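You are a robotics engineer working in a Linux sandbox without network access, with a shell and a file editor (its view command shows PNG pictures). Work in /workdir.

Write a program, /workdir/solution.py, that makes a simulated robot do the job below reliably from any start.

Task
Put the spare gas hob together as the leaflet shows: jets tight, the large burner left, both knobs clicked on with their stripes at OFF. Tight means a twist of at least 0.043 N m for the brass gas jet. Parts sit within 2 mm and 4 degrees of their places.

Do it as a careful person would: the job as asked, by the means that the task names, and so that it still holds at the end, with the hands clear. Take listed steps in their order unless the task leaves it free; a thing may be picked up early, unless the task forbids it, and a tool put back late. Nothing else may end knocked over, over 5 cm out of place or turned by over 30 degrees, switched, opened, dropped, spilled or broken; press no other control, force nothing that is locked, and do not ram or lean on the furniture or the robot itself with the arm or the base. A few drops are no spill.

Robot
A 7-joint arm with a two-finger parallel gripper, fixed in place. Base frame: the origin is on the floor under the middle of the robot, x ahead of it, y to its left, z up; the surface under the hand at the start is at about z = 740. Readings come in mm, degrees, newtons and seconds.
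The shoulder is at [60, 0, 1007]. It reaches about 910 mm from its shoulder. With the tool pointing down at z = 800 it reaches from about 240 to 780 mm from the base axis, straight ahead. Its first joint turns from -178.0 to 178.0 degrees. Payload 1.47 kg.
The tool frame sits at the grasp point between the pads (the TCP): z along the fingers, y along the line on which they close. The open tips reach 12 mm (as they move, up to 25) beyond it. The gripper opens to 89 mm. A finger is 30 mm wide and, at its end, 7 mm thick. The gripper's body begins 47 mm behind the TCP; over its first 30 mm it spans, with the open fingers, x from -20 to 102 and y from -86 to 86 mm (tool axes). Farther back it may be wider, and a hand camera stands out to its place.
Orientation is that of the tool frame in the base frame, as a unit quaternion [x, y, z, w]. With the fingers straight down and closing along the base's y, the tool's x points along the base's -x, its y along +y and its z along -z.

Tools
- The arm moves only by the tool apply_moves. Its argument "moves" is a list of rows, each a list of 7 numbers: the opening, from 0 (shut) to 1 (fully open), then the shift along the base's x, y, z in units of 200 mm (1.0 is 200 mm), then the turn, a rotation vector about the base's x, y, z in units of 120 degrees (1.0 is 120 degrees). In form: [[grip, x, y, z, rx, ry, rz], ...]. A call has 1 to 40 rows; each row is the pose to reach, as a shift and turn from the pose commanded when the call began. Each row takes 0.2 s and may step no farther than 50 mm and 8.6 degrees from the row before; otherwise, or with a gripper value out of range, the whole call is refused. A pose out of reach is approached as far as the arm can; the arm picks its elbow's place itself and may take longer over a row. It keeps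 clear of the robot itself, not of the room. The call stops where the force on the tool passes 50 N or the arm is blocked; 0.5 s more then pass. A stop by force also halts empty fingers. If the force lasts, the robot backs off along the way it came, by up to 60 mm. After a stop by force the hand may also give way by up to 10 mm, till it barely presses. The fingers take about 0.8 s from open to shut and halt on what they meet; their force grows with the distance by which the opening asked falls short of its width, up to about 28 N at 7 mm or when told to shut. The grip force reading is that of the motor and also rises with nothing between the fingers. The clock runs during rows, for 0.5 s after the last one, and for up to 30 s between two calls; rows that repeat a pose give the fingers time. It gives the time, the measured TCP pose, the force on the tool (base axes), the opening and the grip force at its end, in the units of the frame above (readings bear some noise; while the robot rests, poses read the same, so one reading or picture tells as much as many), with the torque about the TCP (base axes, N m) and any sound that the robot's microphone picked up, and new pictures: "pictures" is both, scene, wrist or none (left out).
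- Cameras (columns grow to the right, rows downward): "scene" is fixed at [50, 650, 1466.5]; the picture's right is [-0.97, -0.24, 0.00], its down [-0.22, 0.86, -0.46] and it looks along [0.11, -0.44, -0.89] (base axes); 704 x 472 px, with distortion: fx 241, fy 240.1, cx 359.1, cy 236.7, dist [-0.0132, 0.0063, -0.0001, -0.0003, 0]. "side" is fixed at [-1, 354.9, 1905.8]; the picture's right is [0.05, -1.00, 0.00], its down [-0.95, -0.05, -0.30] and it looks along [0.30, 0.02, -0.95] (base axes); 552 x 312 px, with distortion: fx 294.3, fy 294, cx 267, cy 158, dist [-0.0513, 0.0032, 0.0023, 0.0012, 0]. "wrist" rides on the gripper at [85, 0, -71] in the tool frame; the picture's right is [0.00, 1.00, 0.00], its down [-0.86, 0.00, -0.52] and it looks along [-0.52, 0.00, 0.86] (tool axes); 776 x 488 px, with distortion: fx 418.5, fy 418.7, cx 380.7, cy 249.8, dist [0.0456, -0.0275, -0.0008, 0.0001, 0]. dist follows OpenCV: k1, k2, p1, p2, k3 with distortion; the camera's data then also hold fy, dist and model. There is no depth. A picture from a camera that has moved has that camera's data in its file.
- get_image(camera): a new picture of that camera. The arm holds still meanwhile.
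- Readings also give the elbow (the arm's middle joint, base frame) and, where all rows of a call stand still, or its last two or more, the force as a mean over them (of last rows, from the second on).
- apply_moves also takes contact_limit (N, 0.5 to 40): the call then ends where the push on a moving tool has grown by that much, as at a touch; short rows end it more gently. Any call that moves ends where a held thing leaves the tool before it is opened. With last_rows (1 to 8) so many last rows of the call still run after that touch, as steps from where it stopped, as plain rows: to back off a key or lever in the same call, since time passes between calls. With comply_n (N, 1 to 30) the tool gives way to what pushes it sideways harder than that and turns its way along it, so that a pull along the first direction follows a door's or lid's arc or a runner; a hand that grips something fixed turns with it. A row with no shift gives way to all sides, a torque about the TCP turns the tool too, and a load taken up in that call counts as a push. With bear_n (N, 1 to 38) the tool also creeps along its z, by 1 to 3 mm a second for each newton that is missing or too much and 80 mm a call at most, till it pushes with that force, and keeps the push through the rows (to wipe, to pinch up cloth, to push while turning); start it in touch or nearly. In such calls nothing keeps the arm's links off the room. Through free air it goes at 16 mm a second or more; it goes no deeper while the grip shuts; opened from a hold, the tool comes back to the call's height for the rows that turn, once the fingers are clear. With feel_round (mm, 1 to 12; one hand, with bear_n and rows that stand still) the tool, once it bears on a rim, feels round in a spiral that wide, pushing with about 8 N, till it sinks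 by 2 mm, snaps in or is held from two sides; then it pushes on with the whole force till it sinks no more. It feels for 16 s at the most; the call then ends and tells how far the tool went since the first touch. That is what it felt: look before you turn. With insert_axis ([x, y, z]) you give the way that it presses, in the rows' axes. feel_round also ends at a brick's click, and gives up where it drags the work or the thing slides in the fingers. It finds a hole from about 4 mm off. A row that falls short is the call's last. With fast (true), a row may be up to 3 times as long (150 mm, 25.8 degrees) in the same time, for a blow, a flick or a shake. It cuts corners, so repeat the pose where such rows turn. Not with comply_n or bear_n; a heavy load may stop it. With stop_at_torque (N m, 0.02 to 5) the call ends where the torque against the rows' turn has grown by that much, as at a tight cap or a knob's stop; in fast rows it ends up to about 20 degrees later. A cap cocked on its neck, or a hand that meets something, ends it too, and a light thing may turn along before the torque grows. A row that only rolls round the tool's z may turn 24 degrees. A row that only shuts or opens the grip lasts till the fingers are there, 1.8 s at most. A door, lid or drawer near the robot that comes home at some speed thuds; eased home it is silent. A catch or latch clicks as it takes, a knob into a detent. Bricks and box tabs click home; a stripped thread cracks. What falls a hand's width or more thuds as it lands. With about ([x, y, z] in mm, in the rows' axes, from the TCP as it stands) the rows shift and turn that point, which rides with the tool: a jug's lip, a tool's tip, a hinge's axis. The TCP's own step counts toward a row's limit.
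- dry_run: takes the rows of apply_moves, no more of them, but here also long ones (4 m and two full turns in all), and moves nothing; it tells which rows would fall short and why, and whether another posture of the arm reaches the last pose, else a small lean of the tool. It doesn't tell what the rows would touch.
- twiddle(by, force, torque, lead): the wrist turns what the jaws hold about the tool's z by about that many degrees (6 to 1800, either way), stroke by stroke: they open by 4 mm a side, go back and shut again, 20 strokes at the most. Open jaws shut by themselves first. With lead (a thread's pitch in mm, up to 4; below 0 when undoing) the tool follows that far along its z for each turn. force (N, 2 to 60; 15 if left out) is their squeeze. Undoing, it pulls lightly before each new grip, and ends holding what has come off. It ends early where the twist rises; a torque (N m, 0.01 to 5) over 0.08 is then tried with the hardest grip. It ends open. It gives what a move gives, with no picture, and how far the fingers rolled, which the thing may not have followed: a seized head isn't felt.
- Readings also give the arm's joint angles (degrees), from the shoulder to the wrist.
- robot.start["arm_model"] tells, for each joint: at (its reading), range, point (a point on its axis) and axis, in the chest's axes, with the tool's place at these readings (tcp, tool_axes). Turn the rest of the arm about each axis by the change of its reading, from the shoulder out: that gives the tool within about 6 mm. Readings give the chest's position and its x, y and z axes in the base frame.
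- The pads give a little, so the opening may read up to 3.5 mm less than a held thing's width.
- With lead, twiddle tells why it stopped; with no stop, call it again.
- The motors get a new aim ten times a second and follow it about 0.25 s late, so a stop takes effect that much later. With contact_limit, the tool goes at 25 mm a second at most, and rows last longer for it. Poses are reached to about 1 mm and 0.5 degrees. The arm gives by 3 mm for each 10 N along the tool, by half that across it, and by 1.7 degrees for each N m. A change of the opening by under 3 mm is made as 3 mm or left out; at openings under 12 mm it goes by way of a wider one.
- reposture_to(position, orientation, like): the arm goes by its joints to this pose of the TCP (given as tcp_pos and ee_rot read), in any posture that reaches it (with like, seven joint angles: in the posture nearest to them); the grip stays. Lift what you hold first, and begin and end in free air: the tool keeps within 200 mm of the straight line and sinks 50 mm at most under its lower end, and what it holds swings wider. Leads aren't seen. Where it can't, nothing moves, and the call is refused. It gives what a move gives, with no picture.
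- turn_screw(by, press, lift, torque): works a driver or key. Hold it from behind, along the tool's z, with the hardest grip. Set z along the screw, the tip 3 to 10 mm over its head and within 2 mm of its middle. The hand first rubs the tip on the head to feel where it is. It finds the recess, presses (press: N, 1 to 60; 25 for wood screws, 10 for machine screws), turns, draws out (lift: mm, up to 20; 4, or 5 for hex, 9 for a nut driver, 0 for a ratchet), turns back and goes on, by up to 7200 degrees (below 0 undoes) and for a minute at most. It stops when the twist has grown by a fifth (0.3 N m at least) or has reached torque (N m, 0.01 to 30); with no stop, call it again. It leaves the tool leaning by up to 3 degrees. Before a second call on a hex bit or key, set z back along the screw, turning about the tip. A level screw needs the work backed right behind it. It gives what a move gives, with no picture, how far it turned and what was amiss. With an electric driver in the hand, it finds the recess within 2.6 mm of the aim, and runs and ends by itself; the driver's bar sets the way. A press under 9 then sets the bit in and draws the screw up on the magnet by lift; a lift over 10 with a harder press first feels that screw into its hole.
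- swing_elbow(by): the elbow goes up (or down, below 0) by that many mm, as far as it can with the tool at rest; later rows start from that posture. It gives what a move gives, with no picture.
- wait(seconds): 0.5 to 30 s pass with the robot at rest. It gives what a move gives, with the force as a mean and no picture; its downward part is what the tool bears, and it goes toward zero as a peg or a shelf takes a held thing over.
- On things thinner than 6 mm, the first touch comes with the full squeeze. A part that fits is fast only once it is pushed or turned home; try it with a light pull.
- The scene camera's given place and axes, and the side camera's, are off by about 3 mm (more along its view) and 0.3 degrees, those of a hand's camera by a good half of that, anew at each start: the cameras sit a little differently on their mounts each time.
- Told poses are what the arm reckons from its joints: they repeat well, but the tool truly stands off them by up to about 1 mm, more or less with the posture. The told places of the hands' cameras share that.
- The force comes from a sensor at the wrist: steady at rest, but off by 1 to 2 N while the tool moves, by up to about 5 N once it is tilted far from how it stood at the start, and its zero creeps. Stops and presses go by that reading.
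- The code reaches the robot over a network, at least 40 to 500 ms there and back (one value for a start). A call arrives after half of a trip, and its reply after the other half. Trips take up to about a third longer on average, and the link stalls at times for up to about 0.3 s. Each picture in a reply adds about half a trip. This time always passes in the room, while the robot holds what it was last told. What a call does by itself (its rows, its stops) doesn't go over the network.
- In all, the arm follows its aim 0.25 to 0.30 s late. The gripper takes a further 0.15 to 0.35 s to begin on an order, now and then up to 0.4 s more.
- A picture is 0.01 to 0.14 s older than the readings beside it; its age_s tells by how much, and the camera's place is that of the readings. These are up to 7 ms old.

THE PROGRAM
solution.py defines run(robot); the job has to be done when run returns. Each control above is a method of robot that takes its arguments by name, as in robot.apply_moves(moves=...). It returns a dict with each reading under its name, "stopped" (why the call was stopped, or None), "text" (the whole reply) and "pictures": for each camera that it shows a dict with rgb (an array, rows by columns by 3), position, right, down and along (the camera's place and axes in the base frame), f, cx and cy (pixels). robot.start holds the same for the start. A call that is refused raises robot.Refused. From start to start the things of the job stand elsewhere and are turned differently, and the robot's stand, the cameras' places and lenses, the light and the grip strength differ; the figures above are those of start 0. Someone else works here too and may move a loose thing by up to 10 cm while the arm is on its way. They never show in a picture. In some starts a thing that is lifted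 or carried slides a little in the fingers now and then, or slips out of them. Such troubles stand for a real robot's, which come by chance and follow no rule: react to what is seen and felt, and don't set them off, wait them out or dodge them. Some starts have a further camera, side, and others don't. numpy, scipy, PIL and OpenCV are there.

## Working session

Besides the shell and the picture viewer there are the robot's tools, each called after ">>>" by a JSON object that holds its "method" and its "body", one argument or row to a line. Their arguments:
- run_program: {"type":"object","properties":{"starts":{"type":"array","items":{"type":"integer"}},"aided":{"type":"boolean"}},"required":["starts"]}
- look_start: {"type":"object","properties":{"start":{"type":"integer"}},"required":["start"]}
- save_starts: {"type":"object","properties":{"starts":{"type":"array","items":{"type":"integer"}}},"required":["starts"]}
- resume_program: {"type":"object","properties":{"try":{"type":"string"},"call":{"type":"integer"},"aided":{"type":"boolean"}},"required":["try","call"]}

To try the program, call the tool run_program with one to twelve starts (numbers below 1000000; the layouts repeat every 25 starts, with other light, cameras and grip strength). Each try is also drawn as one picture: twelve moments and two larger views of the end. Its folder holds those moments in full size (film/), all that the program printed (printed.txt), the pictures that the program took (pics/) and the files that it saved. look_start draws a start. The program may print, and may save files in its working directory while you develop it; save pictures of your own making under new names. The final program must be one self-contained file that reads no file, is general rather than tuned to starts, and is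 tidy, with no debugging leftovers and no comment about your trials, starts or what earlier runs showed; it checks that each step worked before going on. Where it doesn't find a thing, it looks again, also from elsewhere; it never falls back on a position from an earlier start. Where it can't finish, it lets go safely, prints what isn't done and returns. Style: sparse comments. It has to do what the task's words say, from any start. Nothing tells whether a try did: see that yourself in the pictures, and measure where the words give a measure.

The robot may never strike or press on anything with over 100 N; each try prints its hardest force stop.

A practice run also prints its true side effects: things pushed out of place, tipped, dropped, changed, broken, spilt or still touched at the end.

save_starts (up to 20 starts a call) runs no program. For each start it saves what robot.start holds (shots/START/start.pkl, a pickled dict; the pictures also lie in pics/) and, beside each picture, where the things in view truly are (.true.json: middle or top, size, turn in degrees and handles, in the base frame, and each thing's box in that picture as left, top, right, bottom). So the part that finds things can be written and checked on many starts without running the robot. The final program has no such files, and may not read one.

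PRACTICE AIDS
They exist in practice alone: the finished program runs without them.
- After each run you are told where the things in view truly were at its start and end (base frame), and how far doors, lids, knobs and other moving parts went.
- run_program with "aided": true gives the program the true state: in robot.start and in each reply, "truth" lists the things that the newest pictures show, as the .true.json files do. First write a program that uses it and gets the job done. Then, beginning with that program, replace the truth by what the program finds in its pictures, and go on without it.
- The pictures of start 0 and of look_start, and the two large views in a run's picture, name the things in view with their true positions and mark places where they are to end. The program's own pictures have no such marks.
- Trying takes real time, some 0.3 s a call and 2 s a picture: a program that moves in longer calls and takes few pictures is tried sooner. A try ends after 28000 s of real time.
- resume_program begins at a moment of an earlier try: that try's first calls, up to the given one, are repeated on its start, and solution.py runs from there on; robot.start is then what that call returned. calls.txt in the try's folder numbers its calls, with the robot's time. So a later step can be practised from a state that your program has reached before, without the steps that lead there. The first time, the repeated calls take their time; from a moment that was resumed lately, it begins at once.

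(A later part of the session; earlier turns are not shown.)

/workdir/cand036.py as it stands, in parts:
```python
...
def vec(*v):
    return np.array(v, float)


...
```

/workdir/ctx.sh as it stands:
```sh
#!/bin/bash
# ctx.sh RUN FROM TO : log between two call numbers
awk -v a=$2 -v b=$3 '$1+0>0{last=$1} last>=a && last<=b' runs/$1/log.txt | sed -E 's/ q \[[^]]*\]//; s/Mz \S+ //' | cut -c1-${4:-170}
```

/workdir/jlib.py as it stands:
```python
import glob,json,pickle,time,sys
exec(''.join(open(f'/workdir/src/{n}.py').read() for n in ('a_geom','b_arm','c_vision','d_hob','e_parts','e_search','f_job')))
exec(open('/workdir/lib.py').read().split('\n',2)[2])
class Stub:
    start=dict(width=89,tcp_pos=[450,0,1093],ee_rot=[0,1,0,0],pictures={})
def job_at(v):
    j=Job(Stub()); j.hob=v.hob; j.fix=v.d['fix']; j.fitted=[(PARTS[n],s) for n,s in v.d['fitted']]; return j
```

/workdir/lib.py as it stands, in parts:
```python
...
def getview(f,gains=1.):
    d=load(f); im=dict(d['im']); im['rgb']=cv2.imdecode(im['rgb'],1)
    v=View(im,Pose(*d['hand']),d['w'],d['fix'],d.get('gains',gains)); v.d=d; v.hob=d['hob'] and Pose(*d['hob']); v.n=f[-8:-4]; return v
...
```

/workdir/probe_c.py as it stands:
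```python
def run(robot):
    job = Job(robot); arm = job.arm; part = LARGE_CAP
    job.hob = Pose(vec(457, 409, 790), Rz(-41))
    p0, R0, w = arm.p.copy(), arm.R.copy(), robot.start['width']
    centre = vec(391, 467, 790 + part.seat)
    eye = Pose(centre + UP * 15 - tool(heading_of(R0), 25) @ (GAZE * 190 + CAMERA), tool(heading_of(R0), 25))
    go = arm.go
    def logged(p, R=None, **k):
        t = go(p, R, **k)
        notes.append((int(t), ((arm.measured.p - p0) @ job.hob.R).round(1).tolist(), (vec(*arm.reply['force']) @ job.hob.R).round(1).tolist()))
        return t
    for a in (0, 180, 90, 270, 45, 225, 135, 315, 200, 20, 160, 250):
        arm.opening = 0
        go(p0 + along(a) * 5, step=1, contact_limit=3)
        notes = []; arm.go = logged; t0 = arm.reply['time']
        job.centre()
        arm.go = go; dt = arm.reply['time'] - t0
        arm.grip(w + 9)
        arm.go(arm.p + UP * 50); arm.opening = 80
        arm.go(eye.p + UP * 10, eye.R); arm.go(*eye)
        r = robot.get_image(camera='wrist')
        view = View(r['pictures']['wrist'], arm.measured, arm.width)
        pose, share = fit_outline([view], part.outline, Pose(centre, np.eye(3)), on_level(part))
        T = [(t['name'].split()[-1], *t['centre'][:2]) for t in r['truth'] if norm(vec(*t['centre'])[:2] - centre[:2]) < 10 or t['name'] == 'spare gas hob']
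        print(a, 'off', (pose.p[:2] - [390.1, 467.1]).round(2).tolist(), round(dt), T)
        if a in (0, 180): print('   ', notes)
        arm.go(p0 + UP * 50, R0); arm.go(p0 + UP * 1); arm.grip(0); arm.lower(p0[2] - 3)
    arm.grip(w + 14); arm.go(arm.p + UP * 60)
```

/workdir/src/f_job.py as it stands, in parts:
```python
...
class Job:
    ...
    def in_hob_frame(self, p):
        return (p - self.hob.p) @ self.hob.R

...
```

```bash
cd /workdir && ./ctx.sh 047_start42005 440 560 200
```

```text
440 look_at.rise.go t 945.4 [198.3, 678.1, 913.1] F [0.0, -0.1, -0.6] w 3.1 
441 look_at.rise.go t 946.5 [198.2, 678.1, 931.2] F [0.6, -0.1, 0.0] w 3.1 
442 look_at.travel.go t 950.8 [233.5, 669.5, 932.6] F [0.3, -0.3, 0.3] w 3.1 
443 look_at.travel.go t 954.4 [261.3, 662.9, 931.8] F [0.4, 0.1, 0.2] w 3.1 
444 travel.descend.go t 957.5 [261.0, 662.1, 873.1] F [0.2, -0.6, 0.2] w 3.1 
445 PIC examine_fallen.look_round.look_at
446 look_at.rise.go t 959.7 [260.7, 662.3, 912.4] F [0.3, 0.0, 0.5] w 3.1 
447 look_at.rise.go t 961.5 [260.6, 662.7, 931.4] F [0.2, -0.3, 0.3] w 3.1 
448 look_at.travel.go t 965.5 [229.9, 671.1, 932.8] F [0.1, -0.8, 0.4] w 3.1 
449 travel.descend.go t 968.5 [230.9, 671.9, 877.6] F [0.9, -0.5, 0.5] w 3.1 
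450 PIC examine_fallen.look_round.look_at
## look_round half 99 [-392.0, -38.0, -43.0] tilt 178 | [-392.0, -38.0, -43.0] tilt 178 | [-392.0, -38.0, -43.0] tilt 178 cpu 52
## examine_fallen small cap at [-392.0, -38.0, -50.0] -> [-392.0, -37.6, -43.0] tilt 180 err [0.2, 0.2, -1.0] true tilt 180 yaw 161.0 mine -59.9
## choose_grasp ready False w 44 twist 70 pitch -0 roll -0 slack 12 intr 0
451 grip.rise.go t 974.4 [230.5, 670.6, 916.6] F [0.5, -0.4, 0.3] w 3.1 
452 grip.rise.go t 975.5 [230.4, 671.2, 931.6] F [0.5, -0.1, 0.5] w 3.1 
453 grip.travel.go t 978.3 [236.0, 673.7, 932.4] F [0.3, -0.4, 0.5] w 55.9 
454 travel.descend.go t 984.8 [240.7, 689.5, 789.9] F [0.4, -0.6, 0.1] w 55.9 
455 advance.grip.go t 987.6 [240.1, 689.2, 773.4] F [0.2, -0.7, 0.6] w 55.9 stopped in row 10: TOUCH
!! advance the fingers met something beside the small cap
456 clear_hand.rise.go t 989.3 [240.3, 688.8, 813.2] F [0.6, -0.1, 0.4] w 55.9 
457 clear_hand.rise.go t 990.9 [236.0, 673.5, 933.0] F [0.4, -0.4, 0.9] w 55.9 
458 look_at.travel.go t 995.1 [508.6, 389.7, 963.8] F [0.4, -0.5, 0.3] w 2.9 
459 PIC watch_hob.look.look_at
## track_hob True 3 [547.5, 452.2, 790.0] -43.02 err [-1.4, 0.0] -0.02
460 look_at.travel.go t 1000.1 [229.7, 649.9, 935.4] F [0.3, -0.5, 0.3] w 2.9 
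461 look_at.travel.go t 1001.3 [199.6, 678.3, 932.1] F [0.6, -0.5, 0.9] w 2.9 
462 travel.descend.go t 1004.4 [198.9, 678.6, 873.6] F [0.3, -0.3, 0.4] w 2.9 
463 PIC examine_fallen.look_round.look_at
464 look_at.rise.go t 1005.9 [198.2, 678.0, 911.6] F [0.3, -0.2, -1.1] w 2.9 
465 look_at.rise.go t 1007.0 [198.3, 678.3, 932.4] F [0.5, -0.3, 0.2] w 2.9 
466 look_at.travel.go t 1011.4 [233.7, 670.3, 932.5] F [0.1, -0.3, 0.3] w 2.9 
467 look_at.travel.go t 1015.0 [260.7, 663.3, 932.6] F [0.2, -0.5, 0.2] w 2.9 
468 travel.descend.go t 1018.1 [260.4, 662.3, 874.0] F [0.2, -0.2, 0.4] w 2.9 
469 PIC examine_fallen.look_round.look_at
470 look_at.rise.go t 1019.5 [261.3, 661.5, 912.3] F [0.4, -0.5, -0.9] w 2.9 
471 look_at.rise.go t 1020.6 [260.6, 662.3, 932.6] F [0.2, -0.3, 0.6] w 2.9 
472 look_at.travel.go t 1024.6 [229.4, 672.4, 933.0] F [0.5, -0.4, 0.4] w 2.9 
473 travel.descend.go t 1027.6 [229.8, 672.1, 878.3] F [0.5, -0.5, 0.7] w 2.9 
474 PIC examine_fallen.look_round.look_at
## look_round half 99 [-392.0, -38.0, -42.0] tilt 179 | [-392.0, -38.0, -42.0] tilt 179 | [-392.0, -38.0, -42.0] tilt 179 cpu 57
## examine_fallen small cap at [-392.0, -38.0, -50.0] -> [-391.9, -37.7, -43.0] tilt 180 err [0.3, 0.1, -1.0] true tilt 180 yaw 161.0 mine 90.4
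## choose_grasp ready False w 44 twist -49 pitch 0 roll -0 slack 11 intr 0
475 grip.rise.go t 1032.9 [229.9, 671.5, 918.2] F [0.2, -0.1, 0.7] w 2.9 
476 grip.rise.go t 1034.0 [229.6, 671.6, 931.4] F [0.5, -0.2, 0.7] w 2.9 
477 grip.travel.go t 1036.5 [230.1, 675.9, 931.9] F [0.0, -0.4, 0.6] w 56.4 
478 travel.descend.go t 1043.0 [233.5, 691.5, 790.2] F [0.4, -0.5, -0.1] w 56.4 
479 advance.grip.go t 1045.5 [233.6, 691.4, 773.5] F [-0.2, -0.3, 2.0] w 56.4 stopped in row 9: TOUCH
!! advance the fingers met something beside the small cap
480 clear_hand.rise.go t 1047.3 [233.8, 690.9, 812.3] F [0.2, -0.2, 0.6] w 56.4 
481 clear_hand.rise.go t 1048.8 [229.9, 675.0, 931.5] F [0.3, -0.3, 0.8] w 56.4 
482 look_at.travel.go t 1052.2 [508.0, 390.6, 963.1] F [0.5, -0.4, 0.6] w 1.9 
483 PIC watch_hob.look.look_at
## track_hob True 3 [547.5, 452.3, 790.0] -43.02 err [-1.4, 0.0] -0.02
484 look_at.travel.go t 1057.8 [230.8, 649.1, 936.4] F [0.3, -0.4, 0.6] w 1.9 
485 look_at.travel.go t 1059.8 [199.5, 678.3, 932.2] F [0.4, -0.5, 0.5] w 1.9 
486 travel.descend.go t 1063.1 [199.5, 677.9, 874.5] F [0.1, -0.3, 0.6] w 1.9 
487 PIC examine_fallen.look_round.look_at
488 look_at.rise.go t 1065.2 [199.2, 678.1, 912.4] F [0.6, -0.6, 0.4] w 1.9 
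489 look_at.rise.go t 1067.0 [199.3, 678.3, 931.7] F [0.1, -0.6, 0.2] w 1.9 
490 look_at.travel.go t 1071.5 [233.7, 669.6, 933.1] F [0.4, -0.5, 0.0] w 1.9 
491 look_at.travel.go t 1075.0 [260.8, 662.5, 931.5] F [0.2, -0.8, 0.1] w 1.9 
492 travel.descend.go t 1078.2 [260.0, 662.0, 873.8] F [0.1, -0.4, 0.5] w 1.9 
493 PIC examine_fallen.look_round.look_at
494 look_at.rise.go t 1079.8 [260.7, 663.2, 916.0] F [0.1, -0.7, 0.8] w 1.9 
495 look_at.rise.go t 1080.7 [260.2, 661.9, 930.2] F [0.3, -0.4, -0.2] w 1.9 
496 look_at.travel.go t 1084.7 [229.9, 671.4, 932.4] F [0.5, -0.4, 0.8] w 1.9 
497 travel.descend.go t 1087.7 [230.4, 671.7, 877.7] F [0.4, -0.4, 0.8] w 1.9 
498 PIC examine_fallen.look_round.look_at
## look_round half 99 [-392.0, -37.0, -43.0] tilt 178 | [-392.0, -37.0, -43.0] tilt 179 | [-392.0, -37.0, -43.0] tilt 179 cpu 61
## examine_fallen small cap at [-392.0, -38.0, -50.0] -> [-392.1, -37.4, -43.0] tilt 180 err [0.3, 0.4, -1.0] true tilt 180 yaw 161.0 mine -0.0
## choose_grasp ready False w 44 twist -64 pitch 0 roll -0 slack 12 intr 0
499 grip.rise.go t 1093.5 [230.6, 671.1, 918.3] F [0.6, -0.5, 0.6] w 1.9 
500 grip.rise.go t 1094.6 [230.3, 671.3, 931.3] F [0.4, -0.3, 0.5] w 1.9 
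501 grip.travel.go t 1098.2 [226.5, 676.5, 932.6] F [0.3, -0.5, 0.1] w 55.7 
502 travel.descend.go t 1105.0 [231.1, 691.1, 790.3] F [0.2, -0.6, 0.2] w 55.7 
503 advance.grip.go t 1107.7 [230.8, 692.4, 773.7] F [0.2, -0.4, 1.2] w 55.7 stopped in row 10: TOUCH
!! advance the fingers met something beside the small cap
504 clear_hand.rise.go t 1109.6 [230.9, 691.5, 812.8] F [0.3, -0.4, 0.3] w 55.7 
505 clear_hand.rise.go t 1111.2 [226.7, 675.3, 932.2] F [0.4, -0.5, 0.3] w 55.7 
506 look_at.travel.go t 1113.8 [509.0, 388.1, 962.2] F [0.5, -0.8, 0.5] w 2.4 
507 PIC watch_hob.look.look_at
## track_hob True 3 [547.4, 452.3, 790.0] -43.01 err [-1.4, 0.1] -0.01
508 look_at.travel.go t 1118.6 [229.8, 649.2, 933.9] F [0.7, 0.0, 0.6] w 2.4 
509 look_at.travel.go t 1119.8 [198.6, 678.6, 932.3] F [0.7, -0.4, 0.1] w 2.4 
510 travel.descend.go t 1123.0 [198.9, 679.2, 873.3] F [0.5, -0.3, 0.5] w 2.4 
511 PIC examine_fallen.look_round.look_at
512 look_at.rise.go t 1124.5 [198.3, 679.2, 914.4] F [0.3, -0.5, 0.4] w 2.4 
513 look_at.rise.go t 1125.6 [198.1, 678.5, 931.1] F [0.1, -0.4, 0.1] w 2.4 
514 look_at.travel.go t 1130.0 [233.4, 669.7, 931.2] F [0.2, -0.3, -0.1] w 2.4 
515 look_at.travel.go t 1133.6 [261.4, 662.7, 931.0] F [0.1, -0.2, 0.3] w 2.4 
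516 travel.descend.go t 1136.7 [260.5, 663.6, 874.4] F [0.4, -0.3, 0.0] w 2.4 
517 PIC examine_fallen.look_round.look_at
518 look_at.rise.go t 1138.2 [260.3, 663.2, 914.9] F [0.3, -0.4, 0.7] w 2.4 
519 look_at.rise.go t 1139.2 [260.4, 663.1, 932.3] F [0.2, -0.2, 0.9] w 2.4 
520 look_at.travel.go t 1143.2 [230.5, 671.4, 931.3] F [0.6, -1.1, 0.8] w 2.4 
521 travel.descend.go t 1146.1 [230.7, 671.7, 877.8] F [0.5, -0.5, 0.6] w 2.4 
522 PIC examine_fallen.look_round.look_at
## look_round half 99 [-392.0, -38.0, -42.0] tilt 178 | [-392.0, -38.0, -42.0] tilt 178 | [-392.0, -38.0, -42.0] tilt 178 cpu 65
## examine_fallen small cap at [-392.0, -37.0, -50.0] -> [-391.8, -37.6, -43.0] tilt 180 err [0.3, 0.1, -1.0] true tilt 180 yaw 161.0 mine -30.4
## choose_grasp ready False w 44 twist -60 pitch -0 roll 0 slack 11 intr 0
523 grip.rise.go t 1151.6 [230.2, 672.4, 918.1] F [0.7, -0.3, 0.9] w 2.4 
524 grip.rise.go t 1152.7 [230.2, 672.2, 931.3] F [0.6, -0.5, 0.3] w 2.4 
525 grip.travel.go t 1155.3 [227.4, 676.1, 931.0] F [0.4, -0.2, 0.2] w 55.9 
526 travel.descend.go t 1162.0 [232.7, 690.9, 789.6] F [0.3, -0.3, 0.2] w 55.9 
527 advance.grip.go t 1164.5 [233.0, 691.1, 773.5] F [0.2, -0.4, 1.1] w 55.9 stopped in row 9: TOUCH
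!! advance the fingers met something beside the small cap
528 clear_hand.rise.go t 1166.3 [233.0, 690.7, 812.5] F [0.4, -0.3, 0.6] w 55.9 
529 clear_hand.rise.go t 1167.8 [229.3, 675.2, 931.2] F [0.5, -0.4, 0.6] w 55.9 
530 look_at.travel.go t 1171.3 [508.4, 391.2, 963.5] F [0.6, -0.7, 0.3] w 3.6 
531 PIC watch_hob.look.look_at
## track_hob True 3 [547.5, 452.3, 790.0] -43.01 err [-1.4, 0.1] -0.01
532 look_at.travel.go t 1177.1 [230.8, 648.7, 935.2] F [0.5, -0.3, 0.2] w 3.6 
533 look_at.travel.go t 1178.2 [200.5, 677.5, 933.9] F [0.5, -0.9, 0.7] w 3.6 
534 travel.descend.go t 1181.3 [198.9, 677.9, 873.7] F [0.3, -0.6, 0.5] w 3.6 
535 PIC examine_fallen.look_round.look_at
536 look_at.rise.go t 1183.6 [198.2, 678.1, 913.2] F [0.3, -0.4, 0.3] w 3.6 
537 look_at.rise.go t 1185.4 [198.6, 678.9, 932.7] F [0.4, -0.4, -0.4] w 3.6 
538 look_at.travel.go t 1189.7 [233.3, 670.1, 932.4] F [0.4, -0.3, 0.7] w 3.6 
539 look_at.travel.go t 1193.3 [260.9, 662.3, 932.6] F [0.1, -0.2, 0.2] w 3.6 
540 travel.descend.go t 1196.5 [260.3, 662.2, 873.4] F [0.3, -0.5, 0.6] w 3.6 
541 PIC examine_fallen.look_round.look_at
542 look_at.rise.go t 1198.6 [260.5, 662.4, 912.1] F [0.3, -0.3, 1.0] w 3.6 
543 look_at.rise.go t 1200.4 [260.4, 662.2, 931.7] F [0.5, -0.5, 0.3] w 3.6 
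544 look_at.travel.go t 1204.5 [230.1, 671.8, 933.2] F [0.7, -0.3, 0.1] w 3.6 
545 travel.descend.go t 1207.5 [229.8, 671.9, 877.9] F [0.7, -0.5, 0.5] w 3.6 
546 PIC examine_fallen.look_round.look_at
## look_round half 99 [-392.0, -38.0, -43.0] tilt 179 | [-392.0, -38.0, -43.0] tilt 179 | [-392.0, -38.0, -43.0] tilt 179 cpu 70
## examine_fallen small cap at [-392.0, -38.0, -50.0] -> [-392.1, -37.6, -43.0] tilt 180 err [0.1, 0.3, -1.0] true tilt 180 yaw 161.0 mine -0.0
## choose_grasp ready False w 44 twist -114 pitch 0 roll -0 slack 11 intr 0
547 grip.rise.go t 1213.8 [229.7, 671.1, 917.1] F [0.2, -0.6, 0.3] w 3.6 
548 grip.rise.go t 1215.5 [230.0, 671.5, 931.6] F [0.3, -0.3, 0.6] w 3.6 
549 grip.travel.go t 1219.3 [233.4, 674.9, 931.7] F [0.4, 0.0, 1.0] w 55.9 
550 travel.descend.go t 1225.9 [237.6, 690.6, 790.9] F [0.4, -0.2, 0.3] w 55.9 
551 advance.grip.go t 1228.9 [237.8, 690.0, 764.6] F [0.5, -0.8, 0.3] w 55.9 
552 advance.grip.grip t 1230.8 [237.4, 690.1, 765.0] F [0.2, -0.4, 0.3] w 43.9 
## resting_hand at [0.0, -112.0, 0.0] head -119 pitch -0 tilt 180
553 travel.rise.go t 1232.3 [237.6, 690.4, 804.5] F [0.4, -0.6, 0.3] w 12.7 stopped in row 1: the held thing left the tool
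!! advance stopped in row 1: the held thing left the tool; the commanded pose is now the measured one
554 clear_hand.rise.go t 1233.3 [237.7, 690.2, 814.0] F [0.4, -0.1, 0.0] w 0.0 stopped in row 1: the held thing left the tool
!! clear_hand stopped in row 1: the held thing left the tool; the commanded pose is now the measured one
555 withdraw.clear_hand.grip t 1234.7 [237.8, 690.2, 813.9] F [0.4, -0.4, 0.4] w 10.1 
556 clear_hand.rise.go t 1236.4 [237.8, 690.0, 853.8] F [0.1, -0.2, 0.1] w 10.1 
557 clear_hand.rise.go t 1237.8 [233.4, 674.3, 931.0] F [0.1, -0.5, 0.1] w 10.1 
558 withdraw.rise.go t 1238.9 [233.0, 670.2, 949.8] F [0.2, -0.4, 1.0] w 10.1 
```

```bash
cd /workdir && cat lib.py | head -40; cat > w1.py <<'E'
import sys
exec(open('jlib.py').read())
d=sys.argv[1]
ims=[]
for n in sys.argv[2:]:
    v=getview(f'{d}/v{int(n):04d}.pkl')
    im=cv2.cvtColor(np.uint8(np.clip(v.rgb,0,255)),cv2.COLOR_RGB2BGR)
    cv2.putText(im,n,(4,22),0,.8,(0,255,255),2)
    ims.append(im)
    j=job_at(v)
    print(n,[(t['name'],np.round(j.in_hob_frame(vec(*t['centre']))).tolist(),t['tilt']) for t in v.d['T'] if t['name']!='spare gas hob'])
while len(ims)%2: ims.append(ims[0]*0)
cv2.imwrite('m.png',np.vstack([np.hstack(ims[i:i+2]) for i in range(0,len(ims),2)]))
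E
python3 w1.py runs/047_start42005 445 450 463 474
```

```text
import glob,json,pickle,time,sys
exec(''.join(open(f'/workdir/src/{n}.py').read() for n in ('a_geom','c_vision','d_hob','e_parts','e_search')))
from vw import grid
def load(f): return pickle.load(open(f,'rb'))
KINDS={'brass gas jet':JET,'mixing tube':TUBE,'steel drip ring':RING,'large burner crown':LARGE_CROWN,'small burner crown':SMALL_CROWN,'large burner cap':LARGE_CAP,'small burner cap':SMALL_CAP,'iron pan support':SUPPORT,'black gas knob':KNOB}
def draw(v,outline,pose,half,size=220,g=.7):
    c=pose.p+pose.R@outline[:,:3].mean(0); u=v.project(c); s=size/(2*half*v.data['f']/((c-v.eye)@v.axes[2]))
    M=np.array([[s,0,size/2-s*u[0]],[0,s,size/2-s*u[1]]])
    a=(255*(cv2.warpAffine(v.data['rgb'][...,::-1],M,(size,size),flags=cv2.INTER_CUBIC)/255.)**g).astype(np.uint8)
    N=np.cross(outline[:,3:6],UP)@pose.R.T; f=((v.eye-pose.p-outline[:,:3]@pose.R.T)*N).sum(1)>0
    for q in v.project(pose.p+(outline[:,:3]-np.outer(outline[:,6]*f,UP))@pose.R.T):
        x,y=(M@[*q,1]).round().astype(int)
        if 0<=x<size and 0<=y<size: a[y:y+2,x:x+2]=(0,255,0)
    return a
def label(a,t,y=12): cv2.putText(a,t,(2,y),0,.42,(0,0,0),3); cv2.putText(a,t,(2,y),0,.42,(0,255,255)); return a
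PARTS={p.name:p for p in KINDS.values()}
def getview(f,gains=1.):
    d=load(f); im=dict(d['im']); im['rgb']=cv2.imdecode(im['rgb'],1)
    v=View(im,Pose(*d['hand']),d['w'],d['fix'],d.get('gains',gains)); v.d=d; v.hob=d['hob'] and Pose(*d['hob']); v.n=f[-8:-4]; return v
def pics(run,key=''):
    out=[]
    for l in open(f'/workdir/runs/{run}/log.txt'):
        if ' PIC ' in l and key in l: out.append(f'/workdir/runs/{run}/v{int(l.split()[0]):04d}.pkl')
    return out
def small(v,k=.6,g=.8): return label(cv2.resize((255*(v.data['rgb'][...,::-1]/255.)**g).astype(np.uint8),None,fx=k,fy=k,interpolation=cv2.INTER_AREA),v.n+' '+v.d['where'])
445 [('mixing tube', [-88.0, 1.0, 13.0], 0), ('steel drip ring', [88.0, 0.0, 7.0], 0), ('large burner crown', [-87.0, 0.0, 27.0], 0), ('large burner cap', [-87.0, 0.0, 38.0], 0), ('iron pan support', [323.0, 47.0, -22.0], 0), ('mixing tube', [89.0, -1.0, 13.0], 0), ('steel drip ring', [-87.0, 0.0, 7.0], 0), ('small burner crown', [88.0, 0.0, 27.0], 0), ('small burner cap', [-392.0, -38.0, -42.0], 180), ('iron pan support', [-293.0, -14.0, -22.0], 0), ('brass gas jet', [-87.0, 0.0, 9.0], 0), ('black gas knob', [181.0, -220.0, -37.0], 0), ('brass gas jet', [88.0, 0.0, 9.0], 0), ('black gas knob', [-168.0, -224.0, -37.0], 0), ('gas hob leaflet', [-66.0, 247.0, 83.0], 0)]
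450 [('mixing tube', [-88.0, 1.0, 13.0], 0), ('steel drip ring', [88.0, 0.0, 7.0], 0), ('large burner crown', [-87.0, 0.0, 27.0], 0), ('large burner cap', [-87.0, 0.0, 38.0], 0), ('iron pan support', [323.0, 47.0, -22.0], 0), ('mixing tube', [89.0, -1.0, 13.0], 0), ('steel drip ring', [-87.0, 0.0, 7.0], 0), ('small burner crown', [88.0, 0.0, 27.0], 0), ('small burner cap', [-392.0, -38.0, -42.0], 180), ('iron pan support', [-293.0, -14.0, -22.0], 0), ('brass gas jet', [-87.0, 0.0, 9.0], 0), ('black gas knob', [181.0, -220.0, -37.0], 0), ('brass gas jet', [88.0, 0.0, 9.0], 0), ('black gas knob', [-168.0, -224.0, -37.0], 0), ('gas hob leaflet', [-66.0, 247.0, 83.0], 0)]
463 [('mixing tube', [-88.0, 1.0, 13.0], 0), ('steel drip ring', [88.0, -0.0, 7.0], 0), ('large burner crown', [-87.0, 0.0, 27.0], 0), ('large burner cap', [-87.0, 0.0, 38.0], 0), ('iron pan support', [323.0, 47.0, -22.0], 0), ('mixing tube', [89.0, -1.0, 13.0], 0), ('steel drip ring', [-87.0, 0.0, 7.0], 0), ('small burner crown', [88.0, -0.0, 27.0], 0), ('small burner cap', [-392.0, -38.0, -42.0], 180), ('iron pan support', [-293.0, -14.0, -22.0], 0), ('brass gas jet', [-87.0, 0.0, 9.0], 0), ('black gas knob', [181.0, -220.0, -37.0], 0), ('brass gas jet', [88.0, -0.0, 9.0], 0), ('black gas knob', [-168.0, -224.0, -37.0], 0)]
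474 [('mixing tube', [-88.0, 1.0, 13.0], 0), ('steel drip ring', [88.0, -0.0, 7.0], 0), ('large burner crown', [-87.0, 0.0, 27.0], 0), ('large burner cap', [-87.0, 0.0, 38.0], 0), ('iron pan support', [323.0, 47.0, -22.0], 0), ('mixing tube', [89.0, -1.0, 13.0], 0), ('steel drip ring', [-87.0, 0.0, 7.0], 0), ('small burner crown', [88.0, -0.0, 27.0], 0), ('small burner cap', [-392.0, -38.0, -42.0], 180), ('iron pan support', [-293.0, -14.0, -22.0], 0), ('brass gas jet', [-87.0, 0.0, 9.0], 0), ('black gas knob', [181.0, -220.0, -37.0], 0), ('brass gas jet', [88.0, -0.0, 9.0], 0), ('black gas knob', [-168.0, -224.0, -37.0], 0), ('gas hob leaflet', [-66.0, 247.0, 83.0], 0)]
```

View /workdir/m.png

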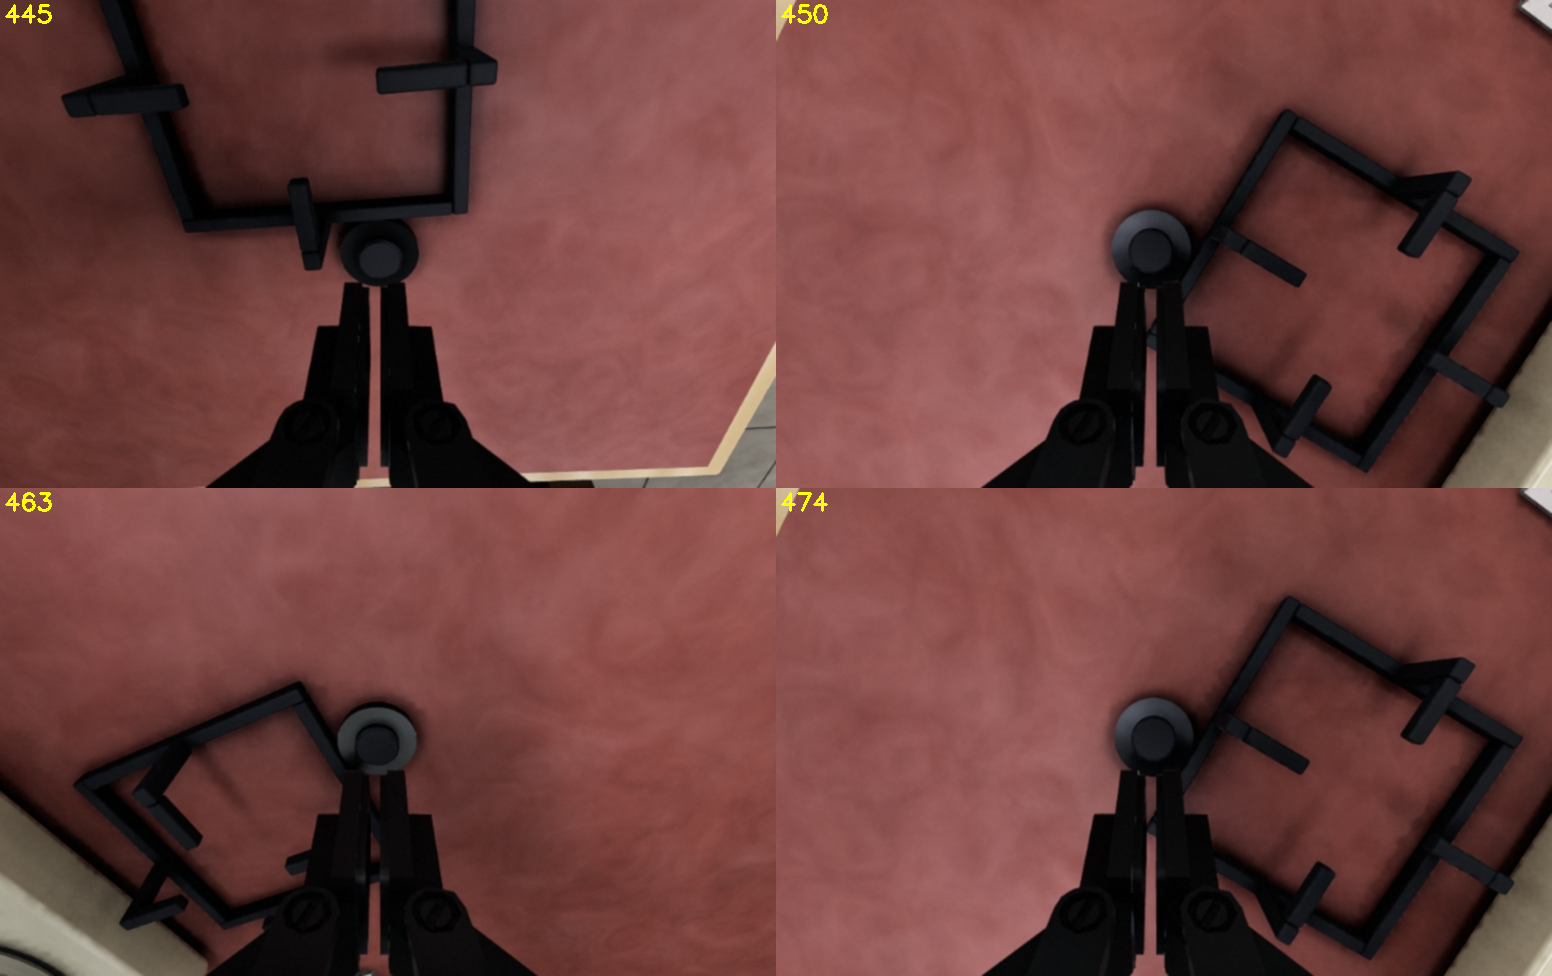

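```bash
cd /workdir && ./ctx.sh 047_start13010 310 380 200 | grep -v "rise.go" | head -120
```

```text
312 carry.travel.go t 698.2 [570.9, -338.8, 873.7] F [-0.5, 0.0, -1.6] w 60.1 
313 PIC advance.put_in_place.carry_to_hob
## hob_unmoved False 0
315 carry.travel.go t 702.5 [407.1, -326.1, 881.1] F [0.4, -0.2, -1.3] w 60.1 
316 PIC advance.put_in_place.carry_to_hob
317 carry.travel.go t 704.7 [571.8, -339.4, 875.1] F [0.2, -0.5, -0.6] w 60.1 
318 PIC advance.put_in_place.carry_to_hob
## in_hand large cap shift 1.5 share 0.73 TRUE shift [0.0, 0.2, -0.4] tilt 0
## in_hand large cap shift 1.2 share 0.80 TRUE shift [-0.0, -0.5, 0.9] tilt 0
319 lower_home.descend.go t 706.5 [571.2, -338.6, 859.3] F [0.0, 0.1, -1.2] w 60.1 
320 lower_home.lower.go t 709.4 [571.4, -338.8, 848.6] F [0.3, 0.3, 0.6] w 60.1 stopped in row 10: TOUCH
## lower_home short 0.9
321 put_in_place.centre.go t 711.2 [570.1, -338.4, 851.0] F [-0.3, 0.1, -1.1] w 60.1 
322 put_in_place.centre.go t 713.7 [567.4, -340.9, 850.5] F [1.0, 1.1, -0.3] w 60.1 stopped in row 8: TOUCH
323 put_in_place.centre.go t 716.7 [573.2, -336.1, 850.5] F [-0.8, -0.2, -0.6] w 60.1 stopped in row 11: TOUCH
324 put_in_place.centre.go t 719.6 [567.3, -341.4, 850.7] F [0.7, 0.4, -0.5] w 60.1 stopped in row 11: TOUCH
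325 put_in_place.centre.go t 720.7 [569.6, -338.3, 850.3] F [0.6, -0.5, -1.1] w 60.1 
326 put_in_place.centre.go t 722.6 [572.2, -340.5, 850.0] F [-0.2, 0.5, -1.1] w 60.1 stopped in row 5: TOUCH
327 put_in_place.centre.go t 725.3 [568.0, -335.7, 850.6] F [0.3, -0.3, -1.9] w 60.1 stopped in row 9: TOUCH
328 put_in_place.centre.go t 727.8 [572.4, -340.8, 849.8] F [0.1, 0.1, -1.0] w 60.1 stopped in row 8: TOUCH
329 put_in_place.centre.go t 729.6 [569.8, -338.0, 849.6] F [0.3, 0.2, -1.4] w 60.1 
330 put_in_place.centre.go t 730.8 [570.0, -338.2, 848.4] F [0.3, 0.0, 0.0] w 60.1 
331 put_in_place.let_go.grip t 732.3 [569.5, -337.9, 847.6] F [0.3, 0.2, 0.5] w 68.8 
## advance DONE large cap -1 setbacks 0 t 732.3 cpu 31
333 look_at.travel.go t 736.0 [446.9, -359.2, 962.4] F [0.2, -0.1, 0.4] w 4.0 
334 PIC watch_hob.look.look_at
## track_hob True 3 [508.1, -400.3, 790.0] -135.58
## sits_right large cap -1 True share 0.95 off 0.6 
## sits_right small crown 1 False share 0.20 off 1.3 
335 look_at.travel.go t 737.9 [408.4, -370.0, 922.9] F [0.1, -0.6, 0.4] w 4.0 
336 PIC watch_hob.look.look_at
## track_hob True 3 [508.1, -400.4, 790.0] -135.58
## sits_right small crown 1 False share 0.20 off 1.9 
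337 look_at.travel.go t 741.3 [401.7, -382.6, 923.6] F [0.0, 0.0, 0.4] w 4.0 
338 PIC watch_hob.look.look_at
## track_hob True 2 [508.1, -400.4, 790.0] -135.58
## sits_right small crown 1 False share 0.16 off 0.8 
340 look_at.travel.go t 744.9 [483.3, -451.8, 932.2] F [0.4, 0.1, 0.2] w 4.0 
341 travel.descend.go t 746.2 [483.3, -451.4, 923.5] F [0.0, 0.1, 0.4] w 4.0 
342 PIC examine_fallen.look_round.look_at
344 look_at.travel.go t 752.1 [428.7, -496.8, 932.0] F [0.4, 0.2, 0.2] w 4.0 
345 swing_elbow t 753.3 [428.4, -496.9, 932.2] F [0.2, -0.1, 0.0] w 4.0 out of reach, approached as far as the arm can: row 1
346 travel.descend.go t 754.6 [428.3, -497.2, 923.8] F [-0.3, 0.0, 0.4] w 4.0 
347 PIC examine_fallen.look_round.look_at
349 look_at.travel.go t 758.7 [431.2, -445.2, 931.9] F [0.2, 0.1, -0.2] w 4.0 
350 swing_elbow t 759.9 [431.2, -445.9, 932.1] F [0.3, -0.4, -0.2] w 4.0 out of reach, approached as far as the arm can: row 1
351 travel.descend.go t 761.0 [432.6, -445.6, 927.5] F [0.0, -0.2, 0.3] w 4.0 
352 PIC examine_fallen.look_round.look_at
## look_round half 99 [66.0, 13.0, 25.0] tilt 88 | [58.0, 10.0, 17.0] tilt 79 | [60.0, 16.0, 17.0] tilt 94 cpu 37
## examine_fallen small crown at [88.0, 0.0, 0.0] -> [65.8, 13.2, 24.7] tilt 88 
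## choose_grasp ready False w 42 twist -16 pitch 30 roll 15 slack 206 intr 0
354 grip.travel.go t 776.2 [483.0, -441.7, 932.2] F [-0.1, 0.2, 0.0] w 53.3 
355 swing_elbow t 777.9 [483.3, -441.2, 931.9] F [-0.5, -0.3, -0.1] w 53.3 out of reach, approached as far as the arm can: row 1
356 travel.descend.go t 780.9 [482.9, -441.2, 882.7] F [0.0, -0.2, 0.3] w 53.3 
357 advance.grip.go t 785.6 [473.2, -446.5, 838.2] F [0.0, -0.1, 0.0] w 53.6 
358 advance.grip.grip t 787.9 [473.5, -446.6, 838.4] F [0.4, 0.0, -0.1] w 26.6 
!! advance the fingers did not get the small crown
359 clear_hand.grip t 789.4 [473.5, -446.6, 838.5] F [0.1, 0.1, 0.0] w 35.3 
362 look_at.travel.go t 794.6 [446.7, -359.2, 962.9] F [0.4, -0.2, 0.2] w 2.9 
363 PIC watch_hob.look.look_at
## track_hob True 3 [508.1, -400.3, 790.0] -135.58
364 look_at.travel.go t 798.0 [507.8, -444.8, 932.1] F [-0.2, 0.3, 0.7] w 2.9 
365 travel.descend.go t 799.2 [507.6, -444.7, 923.7] F [-0.1, 0.4, 0.0] w 2.9 
366 PIC examine_fallen.look_round.look_at
368 look_at.travel.go t 805.1 [455.7, -492.1, 932.6] F [0.2, 0.2, 0.4] w 2.9 
369 travel.descend.go t 806.5 [454.8, -491.6, 924.2] F [0.3, 0.4, 0.3] w 2.9 
370 PIC examine_fallen.look_round.look_at
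372 look_at.travel.go t 810.8 [456.1, -440.1, 932.4] F [0.3, -0.2, -0.6] w 2.9 
373 travel.descend.go t 811.9 [456.2, -440.7, 928.2] F [0.4, -0.2, 0.6] w 2.9 
374 PIC examine_fallen.look_round.look_at
## look_round half 99 [73.0, 13.0, 34.0] tilt 86 | [63.0, 10.0, 20.0] tilt 80 cpu 48
## examine_fallen small crown at [66.0, 13.0, 0.0] -> [72.7, 13.3, 34.5] tilt 86 
## choose_grasp ready False w 42 twist -15 pitch 0 roll 0 slack 108 intr 0
376 grip.travel.go t 821.5 [463.1, -456.7, 932.1] F [0.0, 0.4, 0.4] w 53.6 
377 travel.descend.go t 824.5 [463.5, -456.1, 881.5] F [0.2, 0.5, 0.2] w 53.6 
378 advance.grip.go t 828.6 [463.6, -456.7, 842.2] F [0.1, 0.3, 0.3] w 53.6 
379 advance.grip.grip t 830.7 [463.6, -456.8, 842.6] F [0.1, 0.6, 0.2] w 0.0 
!! advance the fingers did not get the small crown
380 clear_hand.grip t 832.2 [463.6, -456.8, 842.6] F [0.3, 0.3, 0.3] w 10.1 
```

```bash
cd /workdir && grep -n "!!\|DONE\|choose_grasp\|examine" runs/047_start42005/log.txt | tail -42 | cut -c1-170
```

```text
508:396 PIC examine_fallen.look_round.look_at
513:401 PIC examine_fallen.look_round.look_at
515:## examine_fallen small cap at [-392.0, -38.0, -50.0] -> [-392.0, -37.7, -43.0] tilt 180 err [0.3, 0.2, -1.0] true tilt 180 yaw 161.0 mine -150.3
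516:## choose_grasp ready False w 44 twist 69 pitch -0 roll 0 slack 12 intr 0
522:!! advance the fingers met something beside the small cap
532:415 PIC examine_fallen.look_round.look_at
538:421 PIC examine_fallen.look_round.look_at
543:426 PIC examine_fallen.look_round.look_at
545:## examine_fallen small cap at [-392.0, -38.0, -50.0] -> [-391.9, -37.7, -43.0] tilt 180 err [0.4, 0.2, -1.0] true tilt 180 yaw 161.0 mine -60.0
546:## choose_grasp ready False w 44 twist -69 pitch -0 roll 0 slack 11 intr 0
552:!! advance the fingers met something beside the small cap
561:439 PIC examine_fallen.look_round.look_at
567:445 PIC examine_fallen.look_round.look_at
572:450 PIC examine_fallen.look_round.look_at
574:## examine_fallen small cap at [-392.0, -38.0, -50.0] -> [-392.0, -37.6, -43.0] tilt 180 err [0.2, 0.2, -1.0] true tilt 180 yaw 161.0 mine -59.9
575:## choose_grasp ready False w 44 twist 70 pitch -0 roll -0 slack 12 intr 0
581:!! advance the fingers met something beside the small cap
590:463 PIC examine_fallen.look_round.look_at
596:469 PIC examine_fallen.look_round.look_at
601:474 PIC examine_fallen.look_round.look_at
603:## examine_fallen small cap at [-392.0, -38.0, -50.0] -> [-391.9, -37.7, -43.0] tilt 180 err [0.3, 0.1, -1.0] true tilt 180 yaw 161.0 mine 90.4
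604:## choose_grasp ready False w 44 twist -49 pitch 0 roll -0 slack 11 intr 0
610:!! advance the fingers met something beside the small cap
619:487 PIC examine_fallen.look_round.look_at
625:493 PIC examine_fallen.look_round.look_at
630:498 PIC examine_fallen.look_round.look_at
632:## examine_fallen small cap at [-392.0, -38.0, -50.0] -> [-392.1, -37.4, -43.0] tilt 180 err [0.3, 0.4, -1.0] true tilt 180 yaw 161.0 mine -0.0
633:## choose_grasp ready False w 44 twist -64 pitch 0 roll -0 slack 12 intr 0
639:!! advance the fingers met something beside the small cap
648:511 PIC examine_fallen.look_round.look_at
654:517 PIC examine_fallen.look_round.look_at
659:522 PIC examine_fallen.look_round.look_at
661:## examine_fallen small cap at [-392.0, -37.0, -50.0] -> [-391.8, -37.6, -43.0] tilt 180 err [0.3, 0.1, -1.0] true tilt 180 yaw 161.0 mine -30.4
662:## choose_grasp ready False w 44 twist -60 pitch -0 roll 0 slack 11 intr 0
668:!! advance the fingers met something beside the small cap
677:535 PIC examine_fallen.look_round.look_at
683:541 PIC examine_fallen.look_round.look_at
688:546 PIC examine_fallen.look_round.look_at
690:## examine_fallen small cap at [-392.0, -38.0, -50.0] -> [-392.1, -37.6, -43.0] tilt 180 err [0.1, 0.3, -1.0] true tilt 180 yaw 161.0 mine -0.0
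691:## choose_grasp ready False w 44 twist -114 pitch 0 roll -0 slack 11 intr 0
700:!! advance stopped in row 1: the held thing left the tool; the commanded pose is now the measured one
702:!! clear_hand stopped in row 1: the held thing left the tool; the commanded pose is now the measured one
```

```bash
cd /workdir && grep PIC runs/047_start13010/log.txt | awk '$1>280 && $1<380' | tr '\n' ';'; python3 w1.py runs/047_start13010 318 334 336 342 347 352 | cut -c1-900
```

```text
285 PIC advance.grip;288 PIC advance.put_in_place;292 PIC advance.put_in_place.carry_to_hob;298 PIC watch_hob.look.look_at;301 PIC find.examine.look_at;306 PIC advance.grip;309 PIC advance.put_in_place;313 PIC advance.put_in_place.carry_to_hob;316 PIC advance.put_in_place.carry_to_hob;318 PIC advance.put_in_place.carry_to_hob;334 PIC watch_hob.look.look_at;336 PIC watch_hob.look.look_at;338 PIC watch_hob.look.look_at;342 PIC examine_fallen.look_round.look_at;347 PIC examine_fallen.look_round.look_at;352 PIC examine_fallen.look_round.look_at;363 PIC watch_hob.look.look_at;366 PIC examine_fallen.look_round.look_at;370 PIC examine_fallen.look_round.look_at;374 PIC examine_fallen.look_round.look_at;318 [('mixing tube', [-86.0, 0.0, 13.0], 0), ('steel drip ring', [90.0, -1.0, 7.0], 0), ('large burner crown', [-88.0, 0.0, 27.0], 0), ('large burner cap', [-89.0, 1.0, 64.0], 0), ('iron pan support', [347.0, 74.0, -22.0], 0), ('mixing tube', [90.0, -0.0, 13.0], 0), ('steel drip ring', [-86.0, 0.0, 7.0], 0), ('small burner crown', [88.0, -0.0, 27.0], 0), ('small burner cap', [-502.0, -244.0, -42.0], 0), ('iron pan support', [-400.0, -3.0, -22.0], 0), ('brass gas jet', [-87.0, -0.0, 9.0], 0), ('black gas knob', [144.0, -199.0, -37.0], 0), ('brass gas jet', [89.0, 1.0, 9.0], 0), ('black gas knob', [-1.0, -237.0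, -37.0], 0), ('gas hob leaflet', [-8.0, 261.0, 83.0], 0)]
334 []
336 []
342 []
347 []
352 []
```

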